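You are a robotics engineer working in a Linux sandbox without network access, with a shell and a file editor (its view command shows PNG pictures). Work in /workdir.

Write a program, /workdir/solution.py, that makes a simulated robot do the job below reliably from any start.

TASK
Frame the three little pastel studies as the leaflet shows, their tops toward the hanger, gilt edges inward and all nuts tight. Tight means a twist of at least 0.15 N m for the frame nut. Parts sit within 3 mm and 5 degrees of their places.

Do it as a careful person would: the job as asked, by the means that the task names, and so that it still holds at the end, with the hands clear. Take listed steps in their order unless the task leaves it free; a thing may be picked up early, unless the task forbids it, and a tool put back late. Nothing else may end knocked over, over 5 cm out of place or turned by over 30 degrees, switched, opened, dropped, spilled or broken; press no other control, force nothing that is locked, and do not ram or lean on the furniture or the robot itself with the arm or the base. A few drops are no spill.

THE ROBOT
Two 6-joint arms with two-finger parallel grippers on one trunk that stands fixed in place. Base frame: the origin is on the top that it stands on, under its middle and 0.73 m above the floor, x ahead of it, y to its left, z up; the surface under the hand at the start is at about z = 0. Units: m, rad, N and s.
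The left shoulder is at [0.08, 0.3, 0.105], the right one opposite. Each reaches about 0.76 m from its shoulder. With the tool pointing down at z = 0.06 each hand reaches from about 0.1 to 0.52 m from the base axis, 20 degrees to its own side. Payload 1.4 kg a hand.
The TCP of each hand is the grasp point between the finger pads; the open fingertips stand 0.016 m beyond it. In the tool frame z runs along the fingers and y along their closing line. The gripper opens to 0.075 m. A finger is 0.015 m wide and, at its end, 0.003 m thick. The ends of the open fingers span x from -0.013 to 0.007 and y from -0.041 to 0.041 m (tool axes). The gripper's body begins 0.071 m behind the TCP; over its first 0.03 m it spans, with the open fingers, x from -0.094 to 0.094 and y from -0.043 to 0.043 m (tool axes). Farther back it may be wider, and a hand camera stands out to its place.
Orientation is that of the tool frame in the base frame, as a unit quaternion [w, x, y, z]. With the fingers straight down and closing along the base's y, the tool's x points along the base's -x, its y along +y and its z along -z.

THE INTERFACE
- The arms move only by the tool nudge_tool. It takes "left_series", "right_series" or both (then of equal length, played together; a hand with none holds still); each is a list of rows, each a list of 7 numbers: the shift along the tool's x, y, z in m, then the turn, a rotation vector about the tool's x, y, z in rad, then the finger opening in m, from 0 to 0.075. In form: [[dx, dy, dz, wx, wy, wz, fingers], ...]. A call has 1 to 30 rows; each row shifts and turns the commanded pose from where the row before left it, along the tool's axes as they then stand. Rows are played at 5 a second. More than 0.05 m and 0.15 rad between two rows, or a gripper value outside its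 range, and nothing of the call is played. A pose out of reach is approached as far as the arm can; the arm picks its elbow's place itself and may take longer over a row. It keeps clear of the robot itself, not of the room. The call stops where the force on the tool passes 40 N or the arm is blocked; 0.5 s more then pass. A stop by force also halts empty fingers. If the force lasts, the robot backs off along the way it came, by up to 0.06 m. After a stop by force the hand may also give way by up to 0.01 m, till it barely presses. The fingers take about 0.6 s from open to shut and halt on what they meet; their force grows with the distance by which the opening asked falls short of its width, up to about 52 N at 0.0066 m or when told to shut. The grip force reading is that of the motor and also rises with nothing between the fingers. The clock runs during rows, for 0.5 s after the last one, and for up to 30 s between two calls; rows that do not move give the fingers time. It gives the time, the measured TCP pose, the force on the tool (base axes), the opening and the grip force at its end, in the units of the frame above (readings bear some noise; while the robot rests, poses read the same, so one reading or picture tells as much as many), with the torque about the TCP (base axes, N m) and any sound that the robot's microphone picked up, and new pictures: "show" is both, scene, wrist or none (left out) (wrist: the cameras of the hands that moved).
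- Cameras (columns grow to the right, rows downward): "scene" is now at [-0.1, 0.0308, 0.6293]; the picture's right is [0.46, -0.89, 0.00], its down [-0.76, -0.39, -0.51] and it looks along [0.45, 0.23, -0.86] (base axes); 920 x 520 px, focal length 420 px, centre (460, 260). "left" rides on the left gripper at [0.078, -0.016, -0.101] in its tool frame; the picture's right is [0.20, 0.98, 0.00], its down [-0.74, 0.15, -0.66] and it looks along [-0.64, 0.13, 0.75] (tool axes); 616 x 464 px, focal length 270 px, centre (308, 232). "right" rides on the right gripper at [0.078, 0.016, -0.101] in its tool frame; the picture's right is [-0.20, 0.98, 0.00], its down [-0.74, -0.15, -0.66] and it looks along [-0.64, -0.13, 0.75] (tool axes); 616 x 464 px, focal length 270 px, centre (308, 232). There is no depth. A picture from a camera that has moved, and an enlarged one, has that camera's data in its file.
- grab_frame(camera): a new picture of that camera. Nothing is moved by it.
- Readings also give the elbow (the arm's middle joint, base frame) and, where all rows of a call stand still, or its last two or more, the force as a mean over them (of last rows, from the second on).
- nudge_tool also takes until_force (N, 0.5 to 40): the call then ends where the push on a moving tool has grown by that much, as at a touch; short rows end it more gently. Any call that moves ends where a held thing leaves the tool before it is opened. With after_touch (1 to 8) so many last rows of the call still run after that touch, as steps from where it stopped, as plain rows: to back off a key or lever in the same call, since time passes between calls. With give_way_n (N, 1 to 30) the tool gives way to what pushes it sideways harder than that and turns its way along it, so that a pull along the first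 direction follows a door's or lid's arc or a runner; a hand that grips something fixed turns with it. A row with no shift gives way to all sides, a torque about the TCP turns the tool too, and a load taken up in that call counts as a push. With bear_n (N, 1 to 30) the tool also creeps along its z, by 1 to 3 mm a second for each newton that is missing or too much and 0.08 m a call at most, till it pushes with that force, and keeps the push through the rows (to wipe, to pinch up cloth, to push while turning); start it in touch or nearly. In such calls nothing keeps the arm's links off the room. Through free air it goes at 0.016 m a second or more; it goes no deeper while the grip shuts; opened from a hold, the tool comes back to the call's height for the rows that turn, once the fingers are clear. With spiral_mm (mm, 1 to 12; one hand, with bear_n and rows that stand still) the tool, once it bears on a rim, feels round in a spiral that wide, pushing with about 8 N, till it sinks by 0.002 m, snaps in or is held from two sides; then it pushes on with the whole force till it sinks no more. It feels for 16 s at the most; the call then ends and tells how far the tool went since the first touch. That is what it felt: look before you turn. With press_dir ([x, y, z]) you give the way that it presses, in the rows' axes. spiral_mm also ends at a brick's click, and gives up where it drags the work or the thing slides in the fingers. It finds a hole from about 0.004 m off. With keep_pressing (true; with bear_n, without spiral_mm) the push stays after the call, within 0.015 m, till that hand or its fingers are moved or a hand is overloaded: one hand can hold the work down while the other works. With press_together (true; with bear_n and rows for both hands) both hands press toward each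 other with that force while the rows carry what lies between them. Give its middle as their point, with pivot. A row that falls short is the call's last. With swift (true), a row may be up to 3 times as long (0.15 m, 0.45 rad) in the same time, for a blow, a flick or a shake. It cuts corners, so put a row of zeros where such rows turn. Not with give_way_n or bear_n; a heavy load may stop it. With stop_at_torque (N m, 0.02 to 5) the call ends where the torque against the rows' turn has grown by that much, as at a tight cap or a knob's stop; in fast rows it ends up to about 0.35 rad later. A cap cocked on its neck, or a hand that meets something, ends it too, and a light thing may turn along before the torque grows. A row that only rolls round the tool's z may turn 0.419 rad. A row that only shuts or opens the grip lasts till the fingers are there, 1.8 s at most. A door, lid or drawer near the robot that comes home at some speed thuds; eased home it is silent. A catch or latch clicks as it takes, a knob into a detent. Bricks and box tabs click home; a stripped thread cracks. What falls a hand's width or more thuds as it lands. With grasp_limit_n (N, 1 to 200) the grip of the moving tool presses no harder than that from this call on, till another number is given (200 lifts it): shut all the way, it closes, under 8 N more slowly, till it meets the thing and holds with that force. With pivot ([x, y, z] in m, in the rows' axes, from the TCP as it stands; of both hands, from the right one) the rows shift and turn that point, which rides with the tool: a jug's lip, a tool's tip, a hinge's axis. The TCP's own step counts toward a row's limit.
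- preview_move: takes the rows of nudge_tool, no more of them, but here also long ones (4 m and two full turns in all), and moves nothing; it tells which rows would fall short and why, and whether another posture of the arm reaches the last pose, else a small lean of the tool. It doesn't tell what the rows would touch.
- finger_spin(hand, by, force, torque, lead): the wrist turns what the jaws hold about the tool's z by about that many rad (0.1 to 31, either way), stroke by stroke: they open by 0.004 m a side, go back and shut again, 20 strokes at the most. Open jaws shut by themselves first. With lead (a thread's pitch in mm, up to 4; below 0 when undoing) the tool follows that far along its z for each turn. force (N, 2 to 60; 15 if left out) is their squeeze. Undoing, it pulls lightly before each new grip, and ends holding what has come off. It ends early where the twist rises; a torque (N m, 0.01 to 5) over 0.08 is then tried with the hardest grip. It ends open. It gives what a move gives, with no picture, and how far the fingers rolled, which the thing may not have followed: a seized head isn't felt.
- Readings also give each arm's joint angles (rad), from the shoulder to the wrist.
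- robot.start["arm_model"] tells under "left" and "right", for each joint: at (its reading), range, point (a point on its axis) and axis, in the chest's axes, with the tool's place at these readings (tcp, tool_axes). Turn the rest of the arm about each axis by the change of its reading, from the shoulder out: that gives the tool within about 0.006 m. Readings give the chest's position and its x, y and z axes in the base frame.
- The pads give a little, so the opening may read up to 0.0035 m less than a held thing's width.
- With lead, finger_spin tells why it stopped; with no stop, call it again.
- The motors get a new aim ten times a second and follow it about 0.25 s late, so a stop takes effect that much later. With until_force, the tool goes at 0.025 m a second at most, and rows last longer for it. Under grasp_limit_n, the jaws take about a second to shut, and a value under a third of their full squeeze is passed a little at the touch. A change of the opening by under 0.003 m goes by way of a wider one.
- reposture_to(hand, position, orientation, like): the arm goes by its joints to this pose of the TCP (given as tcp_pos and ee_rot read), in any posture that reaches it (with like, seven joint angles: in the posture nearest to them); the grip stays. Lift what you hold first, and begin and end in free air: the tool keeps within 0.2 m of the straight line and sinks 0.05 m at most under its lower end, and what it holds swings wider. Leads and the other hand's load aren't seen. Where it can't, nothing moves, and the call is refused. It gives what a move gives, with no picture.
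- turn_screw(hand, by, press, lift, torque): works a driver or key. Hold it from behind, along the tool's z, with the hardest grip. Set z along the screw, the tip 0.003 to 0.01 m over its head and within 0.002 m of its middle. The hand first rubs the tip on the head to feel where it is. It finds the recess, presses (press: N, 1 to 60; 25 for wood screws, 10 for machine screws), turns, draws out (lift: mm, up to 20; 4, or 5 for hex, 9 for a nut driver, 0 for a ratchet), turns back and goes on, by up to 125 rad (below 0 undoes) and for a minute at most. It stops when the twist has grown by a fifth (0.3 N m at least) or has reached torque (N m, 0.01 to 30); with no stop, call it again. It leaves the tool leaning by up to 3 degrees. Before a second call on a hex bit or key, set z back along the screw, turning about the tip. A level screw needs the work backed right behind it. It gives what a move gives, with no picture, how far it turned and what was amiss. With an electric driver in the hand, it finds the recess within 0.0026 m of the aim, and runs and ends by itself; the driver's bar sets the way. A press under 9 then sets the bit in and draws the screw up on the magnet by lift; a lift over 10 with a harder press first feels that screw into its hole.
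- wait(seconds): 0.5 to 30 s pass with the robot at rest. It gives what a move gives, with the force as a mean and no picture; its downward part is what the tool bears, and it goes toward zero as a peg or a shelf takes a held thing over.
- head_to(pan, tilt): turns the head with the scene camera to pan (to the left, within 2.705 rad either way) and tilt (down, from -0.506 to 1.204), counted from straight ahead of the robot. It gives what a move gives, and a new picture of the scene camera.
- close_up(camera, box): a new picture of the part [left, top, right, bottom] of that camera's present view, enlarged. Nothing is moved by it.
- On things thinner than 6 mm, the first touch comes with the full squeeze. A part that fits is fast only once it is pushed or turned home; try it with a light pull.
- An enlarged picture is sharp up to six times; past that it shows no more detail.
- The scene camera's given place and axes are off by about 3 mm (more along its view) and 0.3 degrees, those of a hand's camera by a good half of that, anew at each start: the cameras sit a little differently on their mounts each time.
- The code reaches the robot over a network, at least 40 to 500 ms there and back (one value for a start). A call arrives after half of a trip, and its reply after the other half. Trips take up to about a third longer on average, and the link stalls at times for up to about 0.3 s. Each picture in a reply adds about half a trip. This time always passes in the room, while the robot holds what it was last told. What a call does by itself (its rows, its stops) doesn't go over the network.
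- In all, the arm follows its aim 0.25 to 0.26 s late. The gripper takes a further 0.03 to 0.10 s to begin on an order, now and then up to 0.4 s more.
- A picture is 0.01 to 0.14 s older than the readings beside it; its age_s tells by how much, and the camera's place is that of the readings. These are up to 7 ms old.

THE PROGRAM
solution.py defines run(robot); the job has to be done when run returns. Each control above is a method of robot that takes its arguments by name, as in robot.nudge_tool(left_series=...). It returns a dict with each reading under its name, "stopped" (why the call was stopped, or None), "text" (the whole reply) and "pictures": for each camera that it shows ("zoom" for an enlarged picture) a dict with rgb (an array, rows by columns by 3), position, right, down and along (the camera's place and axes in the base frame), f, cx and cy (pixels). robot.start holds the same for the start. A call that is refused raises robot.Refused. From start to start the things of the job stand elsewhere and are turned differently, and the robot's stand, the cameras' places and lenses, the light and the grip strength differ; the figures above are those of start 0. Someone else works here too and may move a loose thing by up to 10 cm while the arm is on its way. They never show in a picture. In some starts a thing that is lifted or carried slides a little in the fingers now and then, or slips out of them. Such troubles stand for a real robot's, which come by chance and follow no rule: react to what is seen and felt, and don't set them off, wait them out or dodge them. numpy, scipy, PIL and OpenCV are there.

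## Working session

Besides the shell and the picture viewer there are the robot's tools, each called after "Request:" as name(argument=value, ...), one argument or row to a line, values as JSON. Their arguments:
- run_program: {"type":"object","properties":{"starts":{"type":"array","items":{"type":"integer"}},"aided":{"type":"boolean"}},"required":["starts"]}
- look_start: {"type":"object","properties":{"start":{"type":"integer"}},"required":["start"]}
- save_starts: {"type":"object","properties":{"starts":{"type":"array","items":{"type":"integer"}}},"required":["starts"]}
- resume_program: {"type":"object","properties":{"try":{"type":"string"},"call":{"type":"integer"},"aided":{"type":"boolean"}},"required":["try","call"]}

Start 0 reads:
clock: 0.0
left_tcp_pos: [0.3978, 0.2967, 0.1123]
left_ee_rot: [-0.009, -0.001, 1.0, -0.003]
left_force: [-0.1, -0.6, 0.6]
left_ft_torque: [0.0, 0.0, -0.01]
left_grip_width: 0.075
left_grip_force: 0.0
left_joint angles: [0.005, 0.447, 0.0, 1.33, 1.382, 1.566, 0.009]
left_elbow: [0.1938, 0.2989, 0.3429]
right_tcp_pos: [0.3991, -0.2962, 0.1188]
right_ee_rot: [-0.014, 0.002, 1.0, 0.003]
right_force: [0.0, 0.3, -0.5]
right_ft_torque: [0.02, -0.01, -0.02]
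right_grip_width: 0.075
right_grip_force: 0.0
right_joint angles: [0.007, 0.464, 0.0, 1.281, 1.424, 1.566, 0.01]
right_elbow: [0.198, -0.2992, 0.3409]
chest position: [0.0002, 0.0001, 0.1051]
chest axes: [[1.0, 0.0, 0.0], [0.0, 1.0, 0.0], [0.0, 0.0, 1.0]]
head pan, tilt: [0.475, 1.035]
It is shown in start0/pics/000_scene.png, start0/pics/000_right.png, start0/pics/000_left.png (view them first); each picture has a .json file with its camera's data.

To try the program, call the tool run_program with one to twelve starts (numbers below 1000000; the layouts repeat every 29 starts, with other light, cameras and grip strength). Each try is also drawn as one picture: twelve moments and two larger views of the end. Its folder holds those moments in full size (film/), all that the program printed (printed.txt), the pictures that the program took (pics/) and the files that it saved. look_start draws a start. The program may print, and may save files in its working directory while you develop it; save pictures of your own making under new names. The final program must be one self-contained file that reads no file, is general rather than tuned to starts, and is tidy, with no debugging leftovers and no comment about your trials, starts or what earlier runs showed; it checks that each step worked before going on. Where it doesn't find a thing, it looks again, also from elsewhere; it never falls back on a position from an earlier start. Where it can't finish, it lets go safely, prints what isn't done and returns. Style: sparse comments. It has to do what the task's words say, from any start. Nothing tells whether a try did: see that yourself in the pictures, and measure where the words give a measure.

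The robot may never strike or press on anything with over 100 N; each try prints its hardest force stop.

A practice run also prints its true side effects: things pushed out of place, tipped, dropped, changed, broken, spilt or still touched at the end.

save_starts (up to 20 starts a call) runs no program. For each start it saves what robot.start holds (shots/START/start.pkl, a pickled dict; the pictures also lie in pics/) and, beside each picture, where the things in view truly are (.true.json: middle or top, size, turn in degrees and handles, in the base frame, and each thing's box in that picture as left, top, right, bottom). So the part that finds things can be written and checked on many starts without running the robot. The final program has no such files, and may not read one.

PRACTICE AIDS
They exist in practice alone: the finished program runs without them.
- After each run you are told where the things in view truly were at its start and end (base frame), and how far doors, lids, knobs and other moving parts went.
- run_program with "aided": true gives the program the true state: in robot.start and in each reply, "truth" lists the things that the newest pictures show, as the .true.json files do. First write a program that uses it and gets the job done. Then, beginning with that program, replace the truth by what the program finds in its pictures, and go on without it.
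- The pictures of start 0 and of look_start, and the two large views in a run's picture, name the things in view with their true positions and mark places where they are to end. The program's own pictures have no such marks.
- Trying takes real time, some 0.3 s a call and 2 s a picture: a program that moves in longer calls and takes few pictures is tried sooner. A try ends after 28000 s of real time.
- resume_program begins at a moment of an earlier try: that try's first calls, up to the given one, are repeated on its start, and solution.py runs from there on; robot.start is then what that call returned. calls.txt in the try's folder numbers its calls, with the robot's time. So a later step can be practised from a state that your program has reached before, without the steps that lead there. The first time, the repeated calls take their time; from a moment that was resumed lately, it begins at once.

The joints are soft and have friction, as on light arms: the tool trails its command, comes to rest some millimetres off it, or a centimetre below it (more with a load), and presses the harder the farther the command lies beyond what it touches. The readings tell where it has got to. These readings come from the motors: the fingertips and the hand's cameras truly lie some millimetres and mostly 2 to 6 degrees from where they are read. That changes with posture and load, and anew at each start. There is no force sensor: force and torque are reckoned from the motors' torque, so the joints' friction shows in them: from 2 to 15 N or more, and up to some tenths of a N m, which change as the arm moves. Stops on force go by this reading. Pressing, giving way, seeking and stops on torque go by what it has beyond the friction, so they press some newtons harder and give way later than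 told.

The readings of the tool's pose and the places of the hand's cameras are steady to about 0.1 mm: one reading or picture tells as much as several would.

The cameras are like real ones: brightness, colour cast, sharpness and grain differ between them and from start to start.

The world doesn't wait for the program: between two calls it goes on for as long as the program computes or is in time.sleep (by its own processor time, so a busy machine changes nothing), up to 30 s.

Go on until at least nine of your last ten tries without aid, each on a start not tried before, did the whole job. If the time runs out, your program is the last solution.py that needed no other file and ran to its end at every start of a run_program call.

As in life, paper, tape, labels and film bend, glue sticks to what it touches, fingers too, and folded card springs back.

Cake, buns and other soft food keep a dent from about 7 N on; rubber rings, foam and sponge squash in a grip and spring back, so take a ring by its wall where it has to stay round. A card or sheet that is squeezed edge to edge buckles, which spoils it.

```bash
cd /workdir; ls -laR . | head -50; cat start0/pics/*.json; nproc; free -g; python3 -c "import cv2, scipy, numpy; print(cv2.__version__, scipy.__version__, numpy.__version__)"
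```

```text
.:
total 16
drwxr-xr-x  4 agent agent 4096 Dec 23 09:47 .
drwxr-xr-x 22 root  root  4096 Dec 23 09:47 ..
drwxr-xr-x  2 agent agent 4096 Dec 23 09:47 pics
drwxr-xr-x  3 agent agent 4096 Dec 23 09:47 start0

./pics:
total 8
drwxr-xr-x 2 agent agent 4096 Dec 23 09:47 .
drwxr-xr-x 4 agent agent 4096 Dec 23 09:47 ..

./start0:
total 12
drwxr-xr-x 3 agent agent 4096 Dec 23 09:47 .
drwxr-xr-x 4 agent agent 4096 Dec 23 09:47 ..
drwxr-xr-x 2 agent agent 4096 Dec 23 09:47 pics

./start0/pics:
total 1404
drwxr-xr-x 2 agent agent   4096 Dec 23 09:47 .
drwxr-xr-x 3 agent agent   4096 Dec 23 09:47 ..
-rw-r--r-- 1 agent agent    197 Jan  1  1970 000_left.json
-rw-r--r-- 1 agent agent 378215 Jan  1  1970 000_left.png
-rw-r--r-- 1 agent agent    201 Jan  1  1970 000_right.json
-rw-r--r-- 1 agent agent 300519 Jan  1  1970 000_right.png
-rw-r--r-- 1 agent agent    196 Jan  1  1970 000_scene.json
-rw-r--r-- 1 agent agent 733053 Jan  1  1970 000_scene.png
{"position": [0.3224, 0.2814, 0.2149], "right": [-0.205, 0.9788, -0.0014], "down": [0.7505, 0.1581, 0.6417], "along": [0.6283, 0.1304, -0.767], "f": 269.7, "cx": 308.0, "cy": 232.0, "age_s": 0.076}{"position": [0.3248, -0.2805, 0.2222], "right": [0.2063, 0.9785, -0.0014], "down": [0.7568, -0.1586, 0.6342], "along": [0.6203, -0.1318, -0.7732], "f": 269.7, "cx": 308.0, "cy": 232.0, "age_s": 0.076}{"position": [-0.1, 0.0308, 0.6293], "right": [0.4573, -0.8893, 0.0], "down": [-0.7646, -0.3932, -0.5106], "along": [0.4541, 0.2335, -0.8598], "f": 419.5, "cx": 460.0, "cy": 260.0, "age_s": 0.092}2
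               total        used        free      shared  buff/cache   available
Mem:               3           0           3           0           0           3
Swap:              0           0           0
4.12.0 1.16.1 2.3.5
```

View /workdir/start0/pics/000_scene.png

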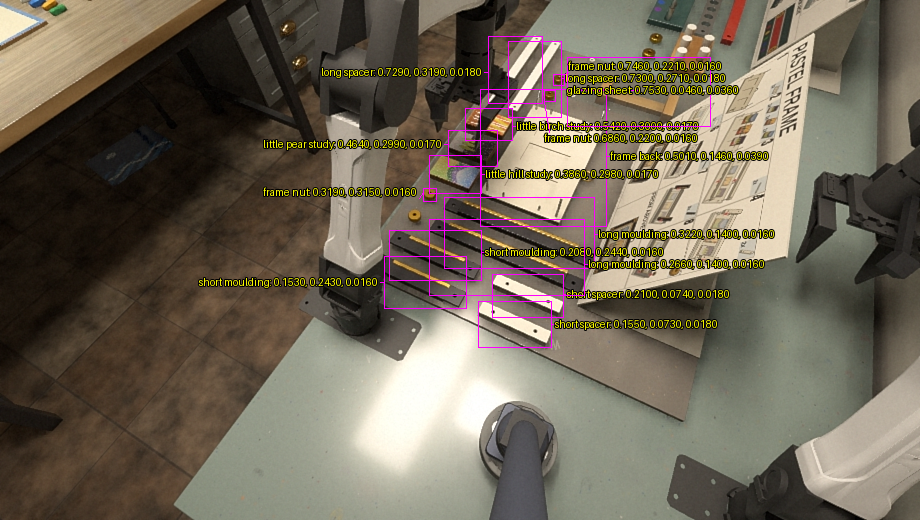

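View /workdir/start0/pics/000_right.png

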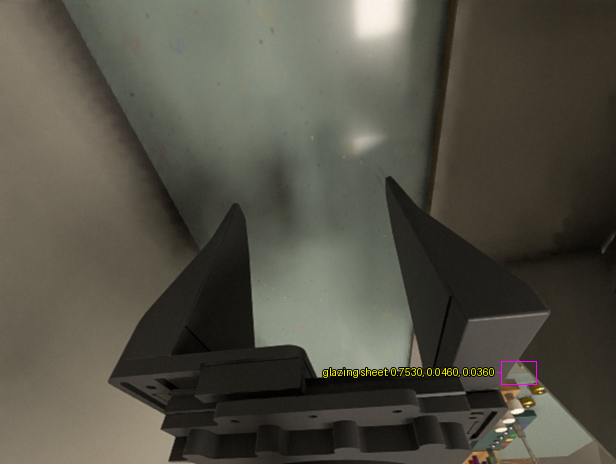

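View /workdir/start0/pics/000_left.png

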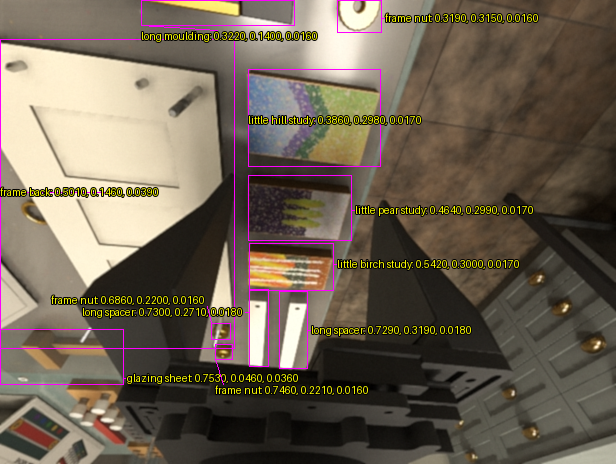

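Request:
save_starts(
  starts=[0,1,2,3,4,5,6,7,8,9,10,11,12,13,14,15,16,17,18,19],
)

```text
shots/0: start.pkl, pics/000_scene.true.json, pics/000_right.true.json, pics/000_left.true.json
shots/1: start.pkl, pics/000_scene.true.json, pics/000_right.true.json, pics/000_left.true.json
shots/2: start.pkl, pics/000_scene.true.json, pics/000_right.true.json, pics/000_left.true.json
shots/3: start.pkl, pics/000_scene.true.json, pics/000_right.true.json, pics/000_left.true.json
shots/4: start.pkl, pics/000_scene.true.json, pics/000_right.true.json, pics/000_left.true.json
shots/5: start.pkl, pics/000_scene.true.json, pics/000_right.true.json, pics/000_left.true.json
shots/6: start.pkl, pics/000_scene.true.json, pics/000_right.true.json, pics/000_left.true.json
shots/7: start.pkl, pics/000_scene.true.json, pics/000_right.true.json, pics/000_left.true.json
shots/8: start.pkl, pics/000_scene.true.json, pics/000_right.true.json, pics/000_left.true.json
shots/9: start.pkl, pics/000_scene.true.json, pics/000_right.true.json, pics/000_left.true.json
shots/10: start.pkl, pics/000_scene.true.json, pics/000_right.true.json, pics/000_left.true.json
shots/11: start.pkl, pics/000_scene.true.json, pics/000_right.true.json, pics/000_left.true.json
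shots/12: start.pkl, pics/000_scene.true.json, pics/000_right.true.json, pics/000_left.true.json
shots/13: start.pkl, pics/000_scene.true.json, pics/000_right.true.json, pics/000_left.true.json
shots/14: start.pkl, pics/000_scene.true.json, pics/000_right.true.json, pics/000_left.true.json
shots/15: start.pkl, pics/000_scene.true.json, pics/000_right.true.json, pics/000_left.true.json
shots/16: start.pkl, pics/000_scene.true.json, pics/000_right.true.json, pics/000_left.true.json
shots/17: start.pkl, pics/000_scene.true.json, pics/000_right.true.json, pics/000_left.true.json
shots/18: start.pkl, pics/000_scene.true.json, pics/000_right.true.json, pics/000_left.true.json
shots/19: start.pkl, pics/000_scene.true.json, pics/000_right.true.json, pics/000_left.true.json
```

Request:
look_start(
  start=1,
)

```text
clock: 0.0
left_tcp_pos: [0.3988, 0.2967, 0.1149]
left_ee_rot: [-0.007, -0.001, 1.0, -0.003]
left_force: [-0.3, 0.3, 0.9]
left_ft_torque: [0.0, 0.02, 0.03]
left_grip_width: 0.0752
left_grip_force: 0.1
left_joint angles: [0.007, 0.447, 0.0, 1.318, 1.391, 1.566, 0.009]
left_elbow: [0.1941, 0.299, 0.343]
right_tcp_pos: [0.3979, -0.2962, 0.1203]
right_ee_rot: [-0.017, 0.0, 1.0, 0.003]
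right_force: [0.0, 0.5, 0.3]
right_ft_torque: [0.03, 0.05, 0.03]
right_grip_width: 0.0752
right_grip_force: 0.0
right_joint angles: [0.007, 0.464, 0.0, 1.276, 1.435, 1.564, 0.007]
right_elbow: [0.1978, -0.2991, 0.341]
chest position: [0.0001, -0.0, 0.1051]
chest axes: [[1.0, 0.0, 0.0], [0.0, 1.0, 0.0], [0.0, 0.0, 1.0]]
head pan, tilt: [0.108, 0.843]
pictures: runs/002_start1/pics/000_scene.png, runs/002_start1/pics/000_right.png, runs/002_start1/pics/000_left.png
```

```bash
cd /workdir; ls -R shots/0 runs; cat shots/0/pics/000_scene.true.json; python3 -c "
import pickle
d=pickle.load(open('shots/0/start.pkl','rb'))
for k,v in d.items():
    if k=='pictures':
        for c,p in v.items(): print(c,{a:(b.shape if a=='rgb' else b) for a,b in p.items()})
    else: print(k,repr(v))
"
```

```text
runs:
002_start1

runs/002_start1:
pics

runs/002_start1/pics:
000_left.json
000_left.png
000_right.json
000_right.png
000_scene.json
000_scene.png

shots/0:
pics
start.pkl

shots/0/pics:
000_left.json
000_left.png
000_left.true.json
000_right.json
000_right.png
000_right.true.json
000_scene.json
000_scene.png
000_scene.true.json
{"time_s": 0.0, "things": [{"name": "frame back", "centre": [0.501, 0.146, 0.039], "size": [0.27, 0.179, 0.06], "yaw": -179.0, "tilt": 0, "foot_top_z": [0.009, 0.069], "box": [480, 89, 606, 226]}, {"name": "little hill study", "centre": [0.386, 0.298, 0.017], "size": [0.052, 0.085, 0.015], "yaw": -179.0, "tilt": 0, "foot_top_z": [0.009, 0.024], "box": [429, 155, 481, 193]}, {"name": "little birch study", "centre": [0.542, 0.3, 0.017], "size": [0.052, 0.085, 0.015], "yaw": -179.0, "tilt": 0, "foot_top_z": [0.009, 0.024], "box": [465, 108, 512, 140]}, {"name": "little pear study", "centre": [0.464, 0.299, 0.017], "size": [0.052, 0.085, 0.015], "yaw": -179.0,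 "tilt": 0, "foot_top_z": [0.009, 0.024], "box": [448, 130, 497, 166]}, {"name": "long spacer", "centre": [0.729, 0.319, 0.018], "size": [0.27, 0.02, 0.018], "yaw": -179.0, "tilt": 0, "foot_top_z": [0.009, 0.027], "box": [488, 36, 542, 103]}, {"name": "short spacer", "centre": [0.21, 0.074, 0.018], "size": [0.114, 0.02, 0.018], "yaw": -89.0, "tilt": 0, "foot_top_z": [0.009, 0.027], "box": [492, 274, 563, 317]}, {"name": "long moulding", "centre": [0.322, 0.14, 0.016], "size": [0.278, 0.028, 0.014], "yaw": -89.0, "tilt": 0, "foot_top_z": [0.009, 0.023], "box": [444, 197, 594, 268]}, {"name": "short moulding", "centre": [0.208, 0.244, 0.016], "size": [0.164, 0.028, 0.014], "yaw": -89.0, "tilt": 0, "foot_top_z": [0.009, 0.023], "box": [389, 230, 481, 280]}, {"name": "long spacer", "centre": [0.73, 0.271, 0.018], "size": [0.27, 0.02, 0.018], "yaw": -179.0, "tilt": 0, "foot_top_z": [0.009, 0.027], "box": [508, 41, 561, 117]}, {"name": "short spacer", "centre": [0.155, 0.073, 0.018], "size": [0.114, 0.02, 0.018], "yaw": -89.0, "tilt": 0, "foot_top_z": [0.009, 0.027], "box": [478, 301, 551, 347]}, {"name": "long moulding", "centre": [0.266, 0.14, 0.016], "size": [0.278, 0.028, 0.014], "yaw": -89.0, "tilt": 0, "foot_top_z": [0.009, 0.023], "box": [429, 219, 584, 295]}, {"name": "short moulding", "centre": [0.153, 0.243, 0.016], "size": [0.164, 0.028, 0.014], "yaw": -89.0, "tilt": 0, "foot_top_z": [0.009, 0.023], "box": [384, 256, 466, 308]}, {"name": "glazing sheet", "centre": [0.753, 0.046, 0.036], "size": [0.27, 0.156, 0.003], "yaw": -89.0, "tilt": 0, "foot_top_z": [0.035, 0.038], "box": [567, 57, 710, 126]}, {"name": "frame nut", "centre": [0.746, 0.221, 0.016], "size": [0.024, 0.024, 0.014], "yaw": -179.0, "tilt": 0, "foot_top_z": [0.009, 0.023], "box": [553, 74, 564, 85]},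 {"name": "frame nut", "centre": [0.686, 0.22, 0.016], "size": [0.024, 0.024, 0.014], "yaw": -179.0, "tilt": 0, "foot_top_z": [0.009, 0.023], "box": [544, 90, 555, 101]}, {"name": "frame nut", "centre": [0.319, 0.315, 0.016], "size": [0.024, 0.024, 0.014], "yaw": -179.0, "tilt": 0, "foot_top_z": [0.009, 0.023], "box": [423, 188, 436, 201]}]}stopped None
text 'clock: 0.0\nleft_tcp_pos: [0.3978, 0.2967, 0.1123]\nleft_ee_rot: [-0.009, -0.001, 1.0, -0.003]\nleft_force: [-0.1, -0.6, 0.6]\nleft_ft_torque: [0.0, 0.0, -0.01]\nleft_grip_width: 0.075\nleft_grip_force: 0.0\nleft_joint angles: [0.005, 0.447, 0.0, 1.33, 1.382, 1.566, 0.009]\nleft_elbow: [0.1938, 0.2989, 0.3429]\nright_tcp_pos: [0.3991, -0.2962, 0.1188]\nright_ee_rot: [-0.014, 0.002, 1.0, 0.003]\nright_force: [0.0, 0.3, -0.5]\nright_ft_torque: [0.02, -0.01, -0.02]\nright_grip_width: 0.075\nright_grip_force: 0.0\nright_joint angles: [0.007, 0.464, 0.0, 1.281, 1.424, 1.566, 0.01]\nright_elbow: [0.198, -0.2992, 0.3409]\nchest position: [0.0002, 0.0001, 0.1051]\nchest axes: [[1.0, 0.0, 0.0], [0.0, 1.0, 0.0], [0.0, 0.0, 1.0]]\nhead pan, tilt: [0.475, 1.035]'
clock 0.0
left_tcp_pos [0.3978, 0.2967, 0.1123]
left_ee_rot [-0.009, -0.001, 1.0, -0.003]
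left_force [-0.1, -0.6, 0.6]
left_ft_torque [0.0, 0.0, -0.01]
left_grip_width 0.075
left_grip_force 0.0
left_joint angles [0.005, 0.447, 0.0, 1.33, 1.382, 1.566, 0.009]
left_elbow [0.1938, 0.2989, 0.3429]
right_tcp_pos [0.3991, -0.2962, 0.1188]
right_ee_rot [-0.014, 0.002, 1.0, 0.003]
right_force [0.0, 0.3, -0.5]
right_ft_torque [0.02, -0.01, -0.02]
right_grip_width 0.075
right_grip_force 0.0
right_joint angles [0.007, 0.464, 0.0, 1.281, 1.424, 1.566, 0.01]
right_elbow [0.198, -0.2992, 0.3409]
chest position [0.0002, 0.0001, 0.1051]
chest axes [[1.0, 0.0, 0.0], [0.0, 1.0, 0.0], [0.0, 0.0, 1.0]]
head pan, tilt [0.475, 1.035]
scene {'position': array([-0.1   ,  0.0308,  0.6293]), 'right': array([ 0.4573, -0.8893,  0.    ]), 'down': array([-0.7646, -0.3932, -0.5106]), 'along': array([ 0.4541,  0.2335, -0.8598]), 'f': 419.5, 'cx': 460.0, 'cy': 260.0, 'age_s': 0.092, 'rgb': (520, 920, 3)}
right {'position': array([ 0.3248, -0.2805,  0.2222]), 'right': array([ 0.2063,  0.9785, -0.0014]), 'down': array([ 0.7568, -0.1586,  0.6342]), 'along': array([ 0.6203, -0.1318, -0.7732]), 'f': 269.7, 'cx': 308.0, 'cy': 232.0, 'age_s': 0.076, 'rgb': (464, 616, 3)}
left {'position': array([0.3224, 0.2814, 0.2149]), 'right': array([-0.205 ,  0.9788, -0.0014]), 'down': array([0.7505, 0.1581, 0.6417]), 'along': array([ 0.6283,  0.1304, -0.767 ]), 'f': 269.7, 'cx': 308.0, 'cy': 232.0, 'age_s': 0.076, 'rgb': (464, 616, 3)}
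arm_model {'left': {'at': [0.00593, 0.44715, 0.0, 1.32977, 1.3823, 1.56591, 0.00838], 'range': [[-2.58309, 3.01942], [-1.53589, 2.05949], [0.0, 0.0], [0.03491, 3.05433], [-1.53589, 1.53589], [0.03491, 3.10669], [-2.05949, 2.05949]], 'point': [[0.06, 0.3, -0.0409], [0.08, 0.2999, 0.0], [0.08, 0.2999, 0.0], [0.1942, 0.2992, 0.2381], [0.4463, 0.2977, 0.2466], [0.4844, 0.2975, 0.172], [0.4443, 0.2976, 0.1374]], 'axis': [[0.0, 0.0, -1.0], [0.0059, 1.0, 0.0], [0.0, 0.0, 0.0], [0.0059, 1.0, 0.0], [0.0059, 1.0, 0.0], [0.9998, -0.0059, -0.0176], [0.0176, 0.0049, 0.9998]], 'slides': [False, False, False, False, False, False, False], 'tcp': [0.398, 0.2968, 0.0072], 'tool_axes': [[-0.9998, -0.0024, 0.0177], [-0.0025, 1.0, -0.0048], [-0.0176, -0.0049, -0.9998]]}, 'right': {'at': [0.00663, 0.46356, 0.0, 1.28125, 1.42506, 1.56539, 0.00977], 'range': [[-2.58309, 3.01942], [-1.53589, 2.05949], [0.0, 0.0], [0.03491, 3.05433], [-1.53589, 1.53589], [0.03491, 3.10669], [-2.05949, 2.05949]], 'point': [[0.06, -0.3, -0.0409], [0.08, -0.2998, 0.0], [0.08, -0.2998, 0.0], [0.198, -0.2991, 0.2362], [0.4497, -0.2974, 0.2529], [0.4871, -0.2972, 0.1778], [0.4466, -0.2972, 0.1436]], 'axis': [[0.0, 0.0, 1.0], [-0.0067, 1.0, 0.0], [0.0, 0.0, 0.0], [-0.0067, 1.0, 0.0], [-0.0067, 1.0, 0.0], [-0.9996, -0.0067, 0.0282], [-0.0283, 0.0053, -0.9996]], 'slides': [False, False, False, False, False, False, False], 'tcp': [0.3989, -0.2964, 0.0139], 'tool_axes': [[-0.9996, 0.003, 0.0283], [0.0032, 1.0, 0.0052], [-0.0283, 0.0053, -0.9996]]}}
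```

View /workdir/runs/002_start1/pics/000_scene.png

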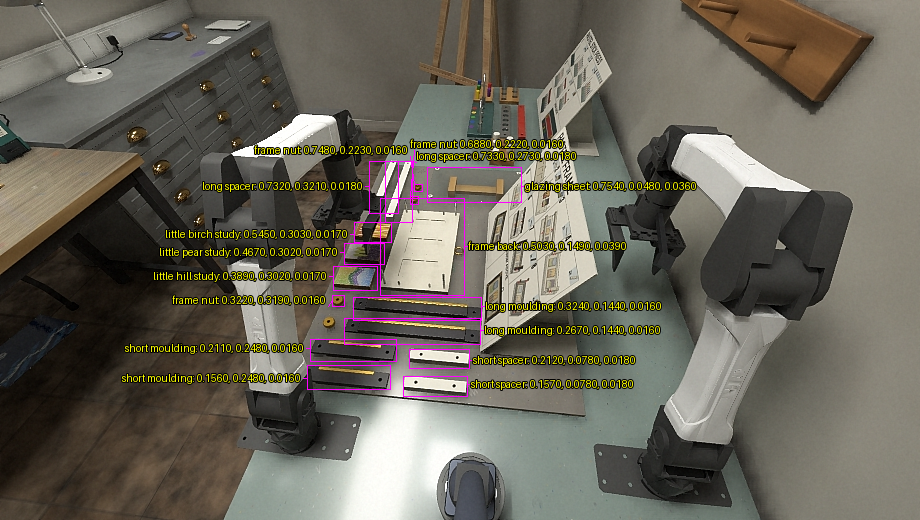

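Request:
save_starts(
  starts=[20,21,22,23,24,25,26,27,28],
)

```text
shots/20: start.pkl, pics/000_scene.true.json, pics/000_right.true.json, pics/000_left.true.json
shots/21: start.pkl, pics/000_scene.true.json, pics/000_right.true.json, pics/000_left.true.json
shots/22: start.pkl, pics/000_scene.true.json, pics/000_right.true.json, pics/000_left.true.json
shots/23: start.pkl, pics/000_scene.true.json, pics/000_right.true.json, pics/000_left.true.json
shots/24: start.pkl, pics/000_scene.true.json, pics/000_right.true.json, pics/000_left.true.json
shots/25: start.pkl, pics/000_scene.true.json, pics/000_right.true.json, pics/000_left.true.json
shots/26: start.pkl, pics/000_scene.true.json, pics/000_right.true.json, pics/000_left.true.json
shots/27: start.pkl, pics/000_scene.true.json, pics/000_right.true.json, pics/000_left.true.json
shots/28: start.pkl, pics/000_scene.true.json, pics/000_right.true.json, pics/000_left.true.json
```

```bash
cd /workdir; python3 -c "
import json,pickle
for s in range(20):
    d=pickle.load(open(f'shots/{s}/start.pkl','rb'))
    print('---',s,d['head pan, tilt'],d['left_tcp_pos'],d['right_tcp_pos'],d['pictures']['scene']['position'],d['pictures']['scene']['f'],d['pictures']['left']['f'])
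    t=json.load(open(f'shots/{s}/pics/000_scene.true.json'))['things']
    print('; '.join(f\"{x['name'].replace('little ','').replace(' study','').replace('frame ','')} {x['centre'][0]:.3f},{x['centre'][1]:.3f},{x['yaw']:.0f}\" for x in t))
"
```

```text
--- 0 [0.475, 1.035] [0.3978, 0.2967, 0.1123] [0.3991, -0.2962, 0.1188] [-0.1     0.0308  0.6293] 419.5 269.7
back 0.501,0.146,-179; hill 0.386,0.298,-179; birch 0.542,0.300,-179; pear 0.464,0.299,-179; long spacer 0.729,0.319,-179; short spacer 0.210,0.074,-89; long moulding 0.322,0.140,-89; short moulding 0.208,0.244,-89; long spacer 0.730,0.271,-179; short spacer 0.155,0.073,-89; long moulding 0.266,0.140,-89; short moulding 0.153,0.243,-89; glazing sheet 0.753,0.046,-89; nut 0.746,0.221,-179; nut 0.686,0.220,-179; nut 0.319,0.315,-179
--- 1 [0.108, 0.843] [0.3988, 0.2967, 0.1149] [0.3979, -0.2962, 0.1203] [-0.0819  0.0084  0.6434] 344.9 269.7
back 0.503,0.149,-180; hill 0.389,0.302,-180; birch 0.545,0.303,-180; pear 0.467,0.302,-180; long spacer 0.732,0.321,-180; short spacer 0.212,0.078,-90; long moulding 0.324,0.144,-90; short moulding 0.211,0.248,-90; long spacer 0.733,0.273,-180; short spacer 0.157,0.078,-90; long moulding 0.267,0.144,-90; short moulding 0.156,0.248,-90; glazing sheet 0.754,0.048,-90; nut 0.748,0.223,-180; nut 0.688,0.222,-180; nut 0.322,0.319,-180
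--- 2 [0.187, 0.831] [0.3987, 0.2962, 0.1122] [0.3984, -0.2968, 0.1189] [-0.0822  0.0147  0.6443] 425.8 269.7
back 0.515,0.138,-177; hill 0.395,0.286,-177; birch 0.551,0.293,-177; pear 0.473,0.289,-177; long spacer 0.737,0.317,-177; short spacer 0.226,0.056,-87; long moulding 0.335,0.126,-87; short moulding 0.218,0.226,-87; long spacer 0.739,0.269,-177; short spacer 0.171,0.053,-87; long moulding 0.279,0.123,-87; short moulding 0.163,0.223,-87; glazing sheet 0.769,0.045,-87; nut 0.756,0.220,-177; nut 0.696,0.217,-177; nut 0.327,0.301,-177
--- 3 [0.044, 0.829] [0.3945, 0.2963, 0.1232] [0.397, -0.2965, 0.1263] [-0.0808  0.0034  0.6445] 362.2 269.7
back 0.510,0.138,-178; hill 0.393,0.288,-178; birch 0.549,0.292,-178; pear 0.471,0.290,-178; long spacer 0.735,0.314,-178; short spacer 0.220,0.061,-88; long moulding 0.330,0.129,-88; short moulding 0.215,0.231,-88; long spacer 0.737,0.266,-178; short spacer 0.165,0.059,-88; long moulding 0.274,0.127,-88; short moulding 0.160,0.229,-88; glazing sheet 0.763,0.041,-88; nut 0.753,0.216,-178; nut 0.693,0.215,-178; nut 0.325,0.304,-178
--- 4 [0.545, 1.012] [0.3982, 0.2962, 0.1041] [0.3985, -0.2963, 0.119] [-0.101   0.0357  0.631 ] 407.1 269.7
back 0.512,0.147,-179; hill 0.396,0.298,-179; birch 0.552,0.301,-179; pear 0.474,0.300,-179; long spacer 0.739,0.321,-179; short spacer 0.221,0.073,-89; long moulding 0.332,0.140,-89; short moulding 0.218,0.243,-89; long spacer 0.740,0.273,-179; short spacer 0.166,0.072,-89; long moulding 0.276,0.139,-89; short moulding 0.163,0.242,-89; glazing sheet 0.764,0.048,-89; nut 0.755,0.223,-179; nut 0.695,0.222,-179; nut 0.329,0.315,-179
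--- 5 [0.436, 1.016] [0.3979, 0.2965, 0.112] [0.3983, -0.2966, 0.1196] [-0.0977  0.029   0.6307] 402.2 269.7
back 0.503,0.122,178; hill 0.395,0.279,178; birch 0.551,0.273,178; pear 0.473,0.276,178; long spacer 0.739,0.283,178; short spacer 0.208,0.064,-92; long moulding 0.323,0.124,-92; short moulding 0.215,0.233,-92; long spacer 0.737,0.235,178; short spacer 0.153,0.066,-92; long moulding 0.267,0.126,-92; short moulding 0.160,0.235,-92; glazing sheet 0.749,0.009,-92; nut 0.750,0.184,178; nut 0.690,0.186,178; nut 0.329,0.299,178
--- 6 [0.061, 0.951] [0.3991, 0.2963, 0.103] [0.3986, -0.2963, 0.119] [-0.0876  0.0045  0.6352] 422.1 269.7
back 0.519,0.138,178; hill 0.412,0.295,178; birch 0.568,0.289,178; pear 0.490,0.292,178; long spacer 0.755,0.298,178; short spacer 0.224,0.080,-92; long moulding 0.339,0.141,-92; short moulding 0.231,0.250,-92; long spacer 0.753,0.250,178; short spacer 0.169,0.082,-92; long moulding 0.283,0.143,-92; short moulding 0.176,0.252,-92; glazing sheet 0.765,0.025,-92; nut 0.766,0.200,178; nut 0.706,0.202,178; nut 0.345,0.316,178
--- 7 [0.449, 0.86] [0.3976, 0.296, 0.1123] [0.3983, -0.2963, 0.1191] [-0.09    0.0337  0.6421] 350.3 269.7
back 0.504,0.137,178; hill 0.397,0.295,178; birch 0.553,0.289,178; pear 0.475,0.292,178; long spacer 0.741,0.298,178; short spacer 0.210,0.080,-92; long moulding 0.324,0.141,-92; short moulding 0.216,0.250,-92; long spacer 0.739,0.250,178; short spacer 0.155,0.082,-92; long moulding 0.268,0.143,-92; short moulding 0.162,0.252,-92; glazing sheet 0.750,0.024,-92; nut 0.752,0.199,178; nut 0.692,0.202,178; nut 0.331,0.315,178
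--- 8 [0.367, 0.859] [0.3972, 0.2963, 0.1124] [0.3991, -0.296, 0.1186] [-0.0874  0.0279  0.6422] 398.3 269.7
back 0.517,0.142,-180; hill 0.403,0.295,-180; birch 0.559,0.296,-180; pear 0.481,0.296,-180; long spacer 0.746,0.313,-180; short spacer 0.225,0.072,-90; long moulding 0.337,0.138,-90; short moulding 0.224,0.242,-90; long spacer 0.746,0.265,-180; short spacer 0.170,0.072,-90; long moulding 0.281,0.137,-90; short moulding 0.169,0.242,-90; glazing sheet 0.767,0.040,-90; nut 0.762,0.215,-180; nut 0.702,0.215,-180; nut 0.336,0.313,-180
--- 9 [0.232, 0.88] [0.3983, 0.2962, 0.1137] [0.3974, -0.2964, 0.1204] [-0.0855  0.0176  0.6406] 333.2 269.7
back 0.508,0.146,179; hill 0.397,0.301,179; birch 0.553,0.299,179; pear 0.475,0.300,179; long spacer 0.740,0.313,179; short spacer 0.215,0.081,-91; long moulding 0.328,0.145,-91; short moulding 0.217,0.251,-91; long spacer 0.739,0.265,179; short spacer 0.160,0.082,-91; long moulding 0.272,0.146,-91; short moulding 0.162,0.252,-91; glazing sheet 0.757,0.040,-91; nut 0.754,0.215,179; nut 0.694,0.216,179; nut 0.330,0.320,179
--- 10 [0.105, 0.904] [0.3975, 0.2967, 0.1122] [0.3987, -0.2969, 0.1188] [-0.0851  0.0079  0.6388] 406.0 269.7
back 0.496,0.139,179; hill 0.387,0.295,179; birch 0.543,0.292,179; pear 0.465,0.294,179; long spacer 0.730,0.304,179; short spacer 0.203,0.078,-91; long moulding 0.316,0.140,-91; short moulding 0.207,0.248,-91; long spacer 0.729,0.256,179; short spacer 0.148,0.079,-91; long moulding 0.260,0.141,-91; short moulding 0.152,0.249,-91; glazing sheet 0.744,0.030,-91; nut 0.743,0.205,179; nut 0.683,0.206,179; nut 0.321,0.315,179
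--- 11 [0.414, 0.96] [0.3976, 0.2966, 0.1101] [0.3985, -0.2965, 0.117] [-0.094   0.029   0.6346] 323.4 269.7
back 0.521,0.134,-179; hill 0.407,0.286,-179; birch 0.563,0.288,-179; pear 0.485,0.287,-179; long spacer 0.750,0.306,-179; short spacer 0.230,0.062,-89; long moulding 0.341,0.128,-89; short moulding 0.228,0.232,-89; long spacer 0.750,0.258,-179; short spacer 0.175,0.062,-89; long moulding 0.285,0.128,-89; short moulding 0.173,0.232,-89; glazing sheet 0.772,0.033,-89; nut 0.766,0.208,-179; nut 0.706,0.207,-179; nut 0.340,0.303,-179
--- 12 [0.337, 0.909] [0.3988, 0.2961, 0.0992] [0.3989, -0.297, 0.1213] [-0.0892  0.0249  0.6384] 366.8 269.7
back 0.504,0.142,178; hill 0.395,0.299,178; birch 0.551,0.294,178; pear 0.473,0.297,178; long spacer 0.739,0.305,178; short spacer 0.210,0.083,-92; long moulding 0.324,0.144,-92; short moulding 0.215,0.253,-92; long spacer 0.737,0.257,178; short spacer 0.155,0.084,-92; long moulding 0.268,0.146,-92; short moulding 0.160,0.254,-92; glazing sheet 0.750,0.031,-92; nut 0.751,0.206,178; nut 0.691,0.208,178; nut 0.329,0.319,178
--- 13 [0.398, 1.016] [0.3976, 0.2965, 0.1123] [0.3989, -0.2965, 0.1188] [-0.0967  0.0266  0.6307] 416.5 269.7
back 0.518,0.146,-179; hill 0.402,0.297,-179; birch 0.558,0.300,-179; pear 0.480,0.299,-179; long spacer 0.744,0.320,-179; short spacer 0.227,0.072,-89; long moulding 0.338,0.139,-89; short moulding 0.224,0.242,-89; long spacer 0.745,0.272,-179; short spacer 0.172,0.071,-89; long moulding 0.282,0.138,-89; short moulding 0.169,0.241,-89; glazing sheet 0.769,0.047,-89; nut 0.761,0.222,-179; nut 0.701,0.221,-179; nut 0.335,0.314,-179
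--- 14 [0.374, 0.871] [0.3988, 0.2966, 0.1123] [0.3978, -0.2963, 0.1192] [-0.0882  0.0282  0.6412] 317.0 269.7
back 0.524,0.135,179; hill 0.413,0.290,179; birch 0.569,0.288,179; pear 0.491,0.289,179; long spacer 0.756,0.302,179; short spacer 0.231,0.071,-91; long moulding 0.344,0.134,-91; short moulding 0.233,0.241,-91; long spacer 0.756,0.254,179; short spacer 0.176,0.071,-91; long moulding 0.288,0.135,-91; short moulding 0.178,0.241,-91; glazing sheet 0.772,0.028,-91; nut 0.770,0.203,179; nut 0.710,0.204,179; nut 0.346,0.309,179
--- 15 [0.099, 0.819] [0.3985, 0.2959, 0.1122] [0.3993, -0.2969, 0.1188] [-0.0807  0.0079  0.6454] 351.1 269.7
back 0.505,0.135,178; hill 0.398,0.292,178; birch 0.553,0.287,178; pear 0.476,0.289,178; long spacer 0.741,0.296,178; short spacer 0.211,0.076,-92; long moulding 0.325,0.137,-92; short moulding 0.217,0.246,-92; long spacer 0.739,0.248,178; short spacer 0.156,0.078,-92; long moulding 0.269,0.139,-92; short moulding 0.162,0.248,-92; glazing sheet 0.752,0.023,-92; nut 0.753,0.198,178; nut 0.693,0.200,178; nut 0.331,0.312,178
--- 16 [0.401, 1.016] [0.3991, 0.2962, 0.1116] [0.3991, -0.2967, 0.1188] [-0.0968  0.0268  0.6306] 414.6 269.7
back 0.523,0.140,180; hill 0.410,0.294,180; birch 0.566,0.293,180; pear 0.488,0.294,180; long spacer 0.753,0.309,180; short spacer 0.231,0.072,-90; long moulding 0.343,0.137,-90; short moulding 0.231,0.242,-90; long spacer 0.753,0.261,180; short spacer 0.176,0.072,-90; long moulding 0.287,0.137,-90; short moulding 0.176,0.242,-90; glazing sheet 0.772,0.036,-90; nut 0.768,0.211,180; nut 0.708,0.211,180; nut 0.343,0.312,180
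--- 17 [0.192, 0.988] [0.3952, 0.2961, 0.1112] [0.3986, -0.2963, 0.1164] [-0.0909  0.0135  0.6327] 332.0 269.7
back 0.498,0.145,180; hill 0.385,0.299,180; birch 0.541,0.298,180; pear 0.463,0.298,180; long spacer 0.729,0.314,180; short spacer 0.206,0.077,-90; long moulding 0.318,0.142,-90; short moulding 0.206,0.247,-90; long spacer 0.728,0.266,180; short spacer 0.151,0.077,-90; long moulding 0.262,0.142,-90; short moulding 0.151,0.247,-90; glazing sheet 0.748,0.040,-90; nut 0.743,0.215,180; nut 0.683,0.216,180; nut 0.319,0.317,180
--- 18 [0.34, 0.846] [0.3972, 0.2967, 0.1123] [0.3987, -0.2963, 0.1192] [-0.0862  0.0261  0.6431] 348.9 269.7
back 0.499,0.148,-179; hill 0.384,0.301,-179; birch 0.540,0.302,-179; pear 0.462,0.301,-179; long spacer 0.727,0.320,-179; short spacer 0.207,0.077,-89; long moulding 0.319,0.143,-89; short moulding 0.206,0.247,-89; long spacer 0.727,0.272,-179; short spacer 0.152,0.076,-89; long moulding 0.263,0.142,-89; short moulding 0.151,0.246,-89; glazing sheet 0.750,0.047,-89; nut 0.743,0.222,-179; nut 0.683,0.222,-179; nut 0.317,0.318,-179
--- 19 [0.25, 0.946] [0.3978, 0.2967, 0.1104] [0.3982, -0.2964, 0.1169] [-0.0894  0.018   0.6356] 363.7 269.7
back 0.509,0.130,-179; hill 0.394,0.282,-179; birch 0.550,0.284,-179; pear 0.472,0.283,-179; long spacer 0.736,0.303,-179; short spacer 0.218,0.058,-89; long moulding 0.329,0.124,-89; short moulding 0.215,0.228,-89; long spacer 0.737,0.255,-179; short spacer 0.163,0.057,-89; long moulding 0.273,0.124,-89; short moulding 0.160,0.227,-89; glazing sheet 0.760,0.030,-89; nut 0.753,0.205,-179; nut 0.693,0.204,-179; nut 0.326,0.299,-179
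```

```bash
cd /workdir; cat > solution.py <<'EOF'
import numpy as np
from PIL import Image
def run(robot):
    r = robot.head_to(pan=0.1, tilt=0.85)
    print(r['text'])
    p = r['pictures']['scene']
    print({k:v for k,v in p.items() if k!='rgb'})
    def px(X):
        d=np.array(X)-p['position']
        return np.array([p['cx']+p['f']*d@p['right']/(d@p['along']), p['cy']+p['f']*d@p['down']/(d@p['along'])])
    for X,w in [([0.42,-0.07,0.1],130),([0.52,-0.05,0.08],60),([0.42,-0.05,0.08],60),([0.32,-0.05,0.08],60),([0.5,0.14,0.02],70),([0.75,0.05,0.03],70),([0.75,0.27,0.02],60),([0.25,0.15,0.02],130)]:
        c=px(X)
        z=robot.close_up(camera='scene', box=[int(c[0]-w),int(c[1]-w),int(c[0]+w),int(c[1]+w)])
        print(z['text'])
        q=z['pictures']['zoom']
        print({k:(v if k!='rgb' else v.shape) for k,v in q.items()})
EOF
```

```text
(no output)
```

Request:
run_program(
  starts=[0],
  aided=true,
)

```text
start 0: the program ran to its end; ended at 6 s after 9 calls; force stops 0; side effects: none; picture: runs/004_start0/film.png
truly, at the start (base frame, m): frame back middle [0.501, 0.146, 0.039], turned -179.0 degrees; little hill study middle [0.386, 0.298, 0.017], turned -179.0 degrees; little birch study middle [0.542, 0.3, 0.017], turned -179.0 degrees; little pear study middle [0.464, 0.299, 0.017], turned -179.0 degrees; long spacer middle [0.729, 0.319, 0.018], turned -179.0 degrees; short spacer middle [0.21, 0.074, 0.018], turned -89.0 degrees; long moulding middle [0.322, 0.14, 0.016], turned -89.0 degrees; short moulding middle [0.208, 0.244, 0.016], turned -89.0 degrees; long spacer middle [0.73, 0.271, 0.018], turned -179.0 degrees; short spacer middle [0.155, 0.073, 0.018], turned -89.0 degrees; long moulding middle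 [0.266, 0.14, 0.016], turned -89.0 degrees; short moulding middle [0.153, 0.243, 0.016], turned -89.0 degrees; glazing sheet middle [0.753, 0.046, 0.036], turned -89.0 degrees; frame nut middle [0.746, 0.221, 0.016], turned -179.0 degrees; frame nut middle [0.686, 0.22, 0.016], turned -179.0 degrees; frame nut middle [0.319, 0.315, 0.016], turned -179.0 degrees
truly, at the end (base frame, m): frame back middle [0.501, 0.146, 0.039], turned -179.0 degrees; little hill study middle [0.386, 0.298, 0.017], turned -179.0 degrees; little birch study middle [0.542, 0.3, 0.017], turned -179.0 degrees; little pear study middle [0.464, 0.299, 0.017], turned -179.0 degrees; long spacer middle [0.729, 0.319, 0.018], turned -179.0 degrees; short spacer middle [0.21, 0.074, 0.018], turned -89.0 degrees; long moulding middle [0.322, 0.14, 0.016], turned -89.0 degrees; short moulding middle [0.208, 0.244, 0.016], turned -89.0 degrees; long spacer middle [0.73, 0.271, 0.018], turned -179.0 degrees; short spacer middle [0.155, 0.073, 0.018], turned -89.0 degrees; long moulding middle [0.266, 0.14, 0.016], turned -89.0 degrees; short moulding middle [0.153, 0.243, 0.016], turned -89.0 degrees; glazing sheet middle [0.753, 0.046, 0.036], turned -89.0 degrees; frame nut middle [0.746, 0.221, 0.016], turned -179.0 degrees; frame nut middle [0.686, 0.22, 0.016], turned -179.0 degrees; frame nut middle [0.319, 0.315, 0.016], turned -179.0 degrees
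), 'f': 419.5, 'cx': 460.0, 'cy': 260.0, 'age_s': 0.084}
2.00 times; it has an f, cx and cy of its own
{'position': array([-0.0822,  0.0079,  0.643 ]), 'right': array([ 0.101 , -0.9949,  0.    ]), 'down': array([-0.7464, -0.0757, -0.6612]), 'along': array([ 0.6578,  0.0668, -0.7502]), 'f': 839.1, 'cx': 314.0, 'cy': 272.0, 'age_s': 0.077, 'rgb': (520, 920, 3)}
4.33 times; it has an f, cx and cy of its own
{'position': array([-0.0822,  0.0079,  0.643 ]), 'right': array([ 0.101 , -0.9949,  0.    ]), 'down': array([-0.7464, -0.0757, -0.6612]), 'along': array([ 0.6578,  0.0668, -0.7502]), 'f': 1818.0, 'cx': 195.7, 'cy': 424.7, 'age_s': 0.091, 'rgb': (520, 920, 3)}
4.33 times; it has an f, cx and cy of its own
{'position': array([-0.0822,  0.0079,  0.643 ]), 'right': array([ 0.101 , -0.9949,  0.    ]), 'down': array([-0.7464, -0.0757, -0.6612]), 'along': array([ 0.6578,  0.0668, -0.7502]), 'f': 1818.0, 'cx': 200.0, 'cy': 255.7, 'age_s': 0.072, 'rgb': (520, 920, 3)}
4.33 times; it has an f, cx and cy of its own
{'position': array([-0.0822,  0.0079,  0.643 ]), 'right': array([ 0.101 , -0.9949,  0.    ]), 'down': array([-0.7464, -0.0757, -0.6612]), 'along': array([ 0.6578,  0.0668, -0.7502]), 'f': 1818.0, 'cx': 200.0, 'cy': 60.7, 'age_s': 0.086, 'rgb': (520, 920, 3)}
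3.71 times; it has an f, cx and cy of its own
{'position': array([-0.0822,  0.0079,  0.643 ]), 'right': array([ 0.101 , -0.9949,  0.    ]), 'down': array([-0.7464, -0.0757, -0.6612]), 'along': array([ 0.6578,  0.0668, -0.7502]), 'f': 1558.3, 'cx': 593.7, 'cy': 319.4, 'age_s': 0.08, 'rgb': (520, 920, 3)}
3.71 times; it has an f, cx and cy of its own
{'position': array([-0.0822,  0.0079,  0.643 ]), 'right': array([ 0.101 , -0.9949,  0.    ]), 'down': array([-0.7464, -0.0757, -0.6612]), 'along': array([ 0.6578,  0.0668, -0.7502]), 'f': 1558.3, 'cx': 396.9, 'cy': 598.0, 'age_s': 0.097, 'rgb': (520, 920, 3)}
4.33 times; it has an f, cx and cy of its own
{'position': array([-0.0822,  0.0079,  0.643 ]), 'right': array([ 0.101 , -0.9949,  0.    ]), 'down': array([-0.7464, -0.0757, -0.6612]), 'along': array([ 0.6578,  0.0668, -0.7502]), 'f': 1818.0, 'cx': 772.0, 'cy': 667.3, 'age_s': 0.098, 'rgb': (520, 920, 3)}
2.00 times; it has an f, cx and cy of its own
{'position': array([-0.0822,  0.0079,  0.643 ]), 'right': array([ 0.101 , -0.9949,  0.    ]), 'down': array([-0.7464, -0.0757, -0.6612]), 'along': array([ 0.6578,  0.0668, -0.7502]), 'f': 839.1, 'cx': 592.0, 'cy': 76.0, 'age_s': 0.082, 'rgb': (520, 920, 3)}
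```

```bash
cd /workdir; ls -R runs/004_start0; cat runs/004_start0/calls.txt; head -30 runs/004_start0/printed.txt
```

```text
runs/004_start0:
calls.txt
film
film.png
pics
printed.txt
solution.py

runs/004_start0/film:
00_0s.png
01_0s.png
02_0s.png
03_1s.png
04_1s.png
05_1s.png
06_1s.png
07_1s.png
08_1s.png
09_6s.png
10_6s.png
11_6s.png

runs/004_start0/pics:
000_left.json
000_left.png
000_right.json
000_right.png
000_scene.json
000_scene.png
001_scene.json
001_scene.png
002_zoom.json
002_zoom.png
003_zoom.json
003_zoom.png
004_zoom.json
004_zoom.png
005_zoom.json
005_zoom.png
006_zoom.json
006_zoom.png
007_zoom.json
007_zoom.png
008_zoom.json
008_zoom.png
009_zoom.json
009_zoom.png
1 1.5 s head_to
2 2.0 s close_up
3 2.6 s close_up
4 3.2 s close_up
5 3.8 s close_up
6 4.3 s close_up
7 4.9 s close_up
8 5.5 s close_up
9 6.0 s close_up
clock: 1.5
left_tcp_pos: [0.3978, 0.2966, 0.1122]
left_ee_rot: [-0.009, -0.001, 1.0, -0.003]
left_force: [0.4, -1.1, 1.0]
left_ft_torque: [0.0, 0.03, 0.03]
left_grip_width: 0.075
left_grip_force: 0.0
left_joint angles: [0.007, 0.447, 0.0, 1.33, 1.382, 1.566, 0.009]
left_elbow: [0.1938, 0.2989, 0.3429]
right_tcp_pos: [0.3992, -0.296, 0.1188]
right_ee_rot: [-0.014, 0.001, 1.0, 0.003]
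right_force: [-0.5, 0.0, 0.5]
right_ft_torque: [-0.01, 0.0, 0.0]
right_grip_width: 0.075
right_grip_force: 0.1
right_joint angles: [0.007, 0.464, 0.0, 1.281, 1.424, 1.566, 0.01]
right_elbow: [0.198, -0.2992, 0.3409]
chest position: [0.0002, 0.0001, 0.1051]
chest axes: [[1.0, 0.0, 0.0], [0.0, 1.0, 0.0], [0.0, 0.0, 1.0]]
head pan, tilt: [0.101, 0.848]
{'position': array([-0.0822,  0.0079,  0.643 ]), 'right': array([ 0.1011, -0.9949,  0.    ]), 'down': array([-0.7464, -0.0758, -0.6612]), 'along': array([ 0.6578,  0.0668, -0.7502]), 'f': 419.5, 'cx': 460.0, 'cy': 260.0, 'age_s': 0.084}
2.00 times; it has an f, cx and cy of its own
{'position': array([-0.0822,  0.0079,  0.643 ]), 'right': array([ 0.101 , -0.9949,  0.    ]), 'down': array([-0.7464, -0.0757, -0.6612]), 'along': array([ 0.6578,  0.0668, -0.7502]), 'f': 839.1, 'cx': 314.0, 'cy': 272.0, 'age_s': 0.077, 'rgb': (520, 920, 3)}
4.33 times; it has an f, cx and cy of its own
{'position': array([-0.0822,  0.0079,  0.643 ]), 'right': array([ 0.101 , -0.9949,  0.    ]), 'down': array([-0.7464, -0.0757, -0.6612]), 'along': array([ 0.6578,  0.0668, -0.7502]), 'f': 1818.0, 'cx': 195.7, 'cy': 424.7, 'age_s': 0.091, 'rgb': (520, 920, 3)}
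4.33 times; it has an f, cx and cy of its own
{'position': array([-0.0822,  0.0079,  0.643 ]), 'right': array([ 0.101 , -0.9949,  0.    ]), 'down': array([-0.7464, -0.0757, -0.6612]), 'along': array([ 0.6578,  0.0668, -0.7502]), 'f': 1818.0, 'cx': 200.0, 'cy': 255.7, 'age_s': 0.072, 'rgb': (520, 920, 3)}
4.33 times; it has an f, cx and cy of its own
{'position': array([-0.0822,  0.0079,  0.643 ]), 'right': array([ 0.101 , -0.9949,  0.    ]), 'down': array([-0.7464, -0.0757, -0.6612]), 'along': array([ 0.6578,  0.0668, -0.7502]), 'f': 1818.0, 'cx': 200.0, 'cy': 60.7, 'age_s': 0.086, 'rgb': (520, 920, 3)}
3.71 times; it has an f, cx and cy of its own
```

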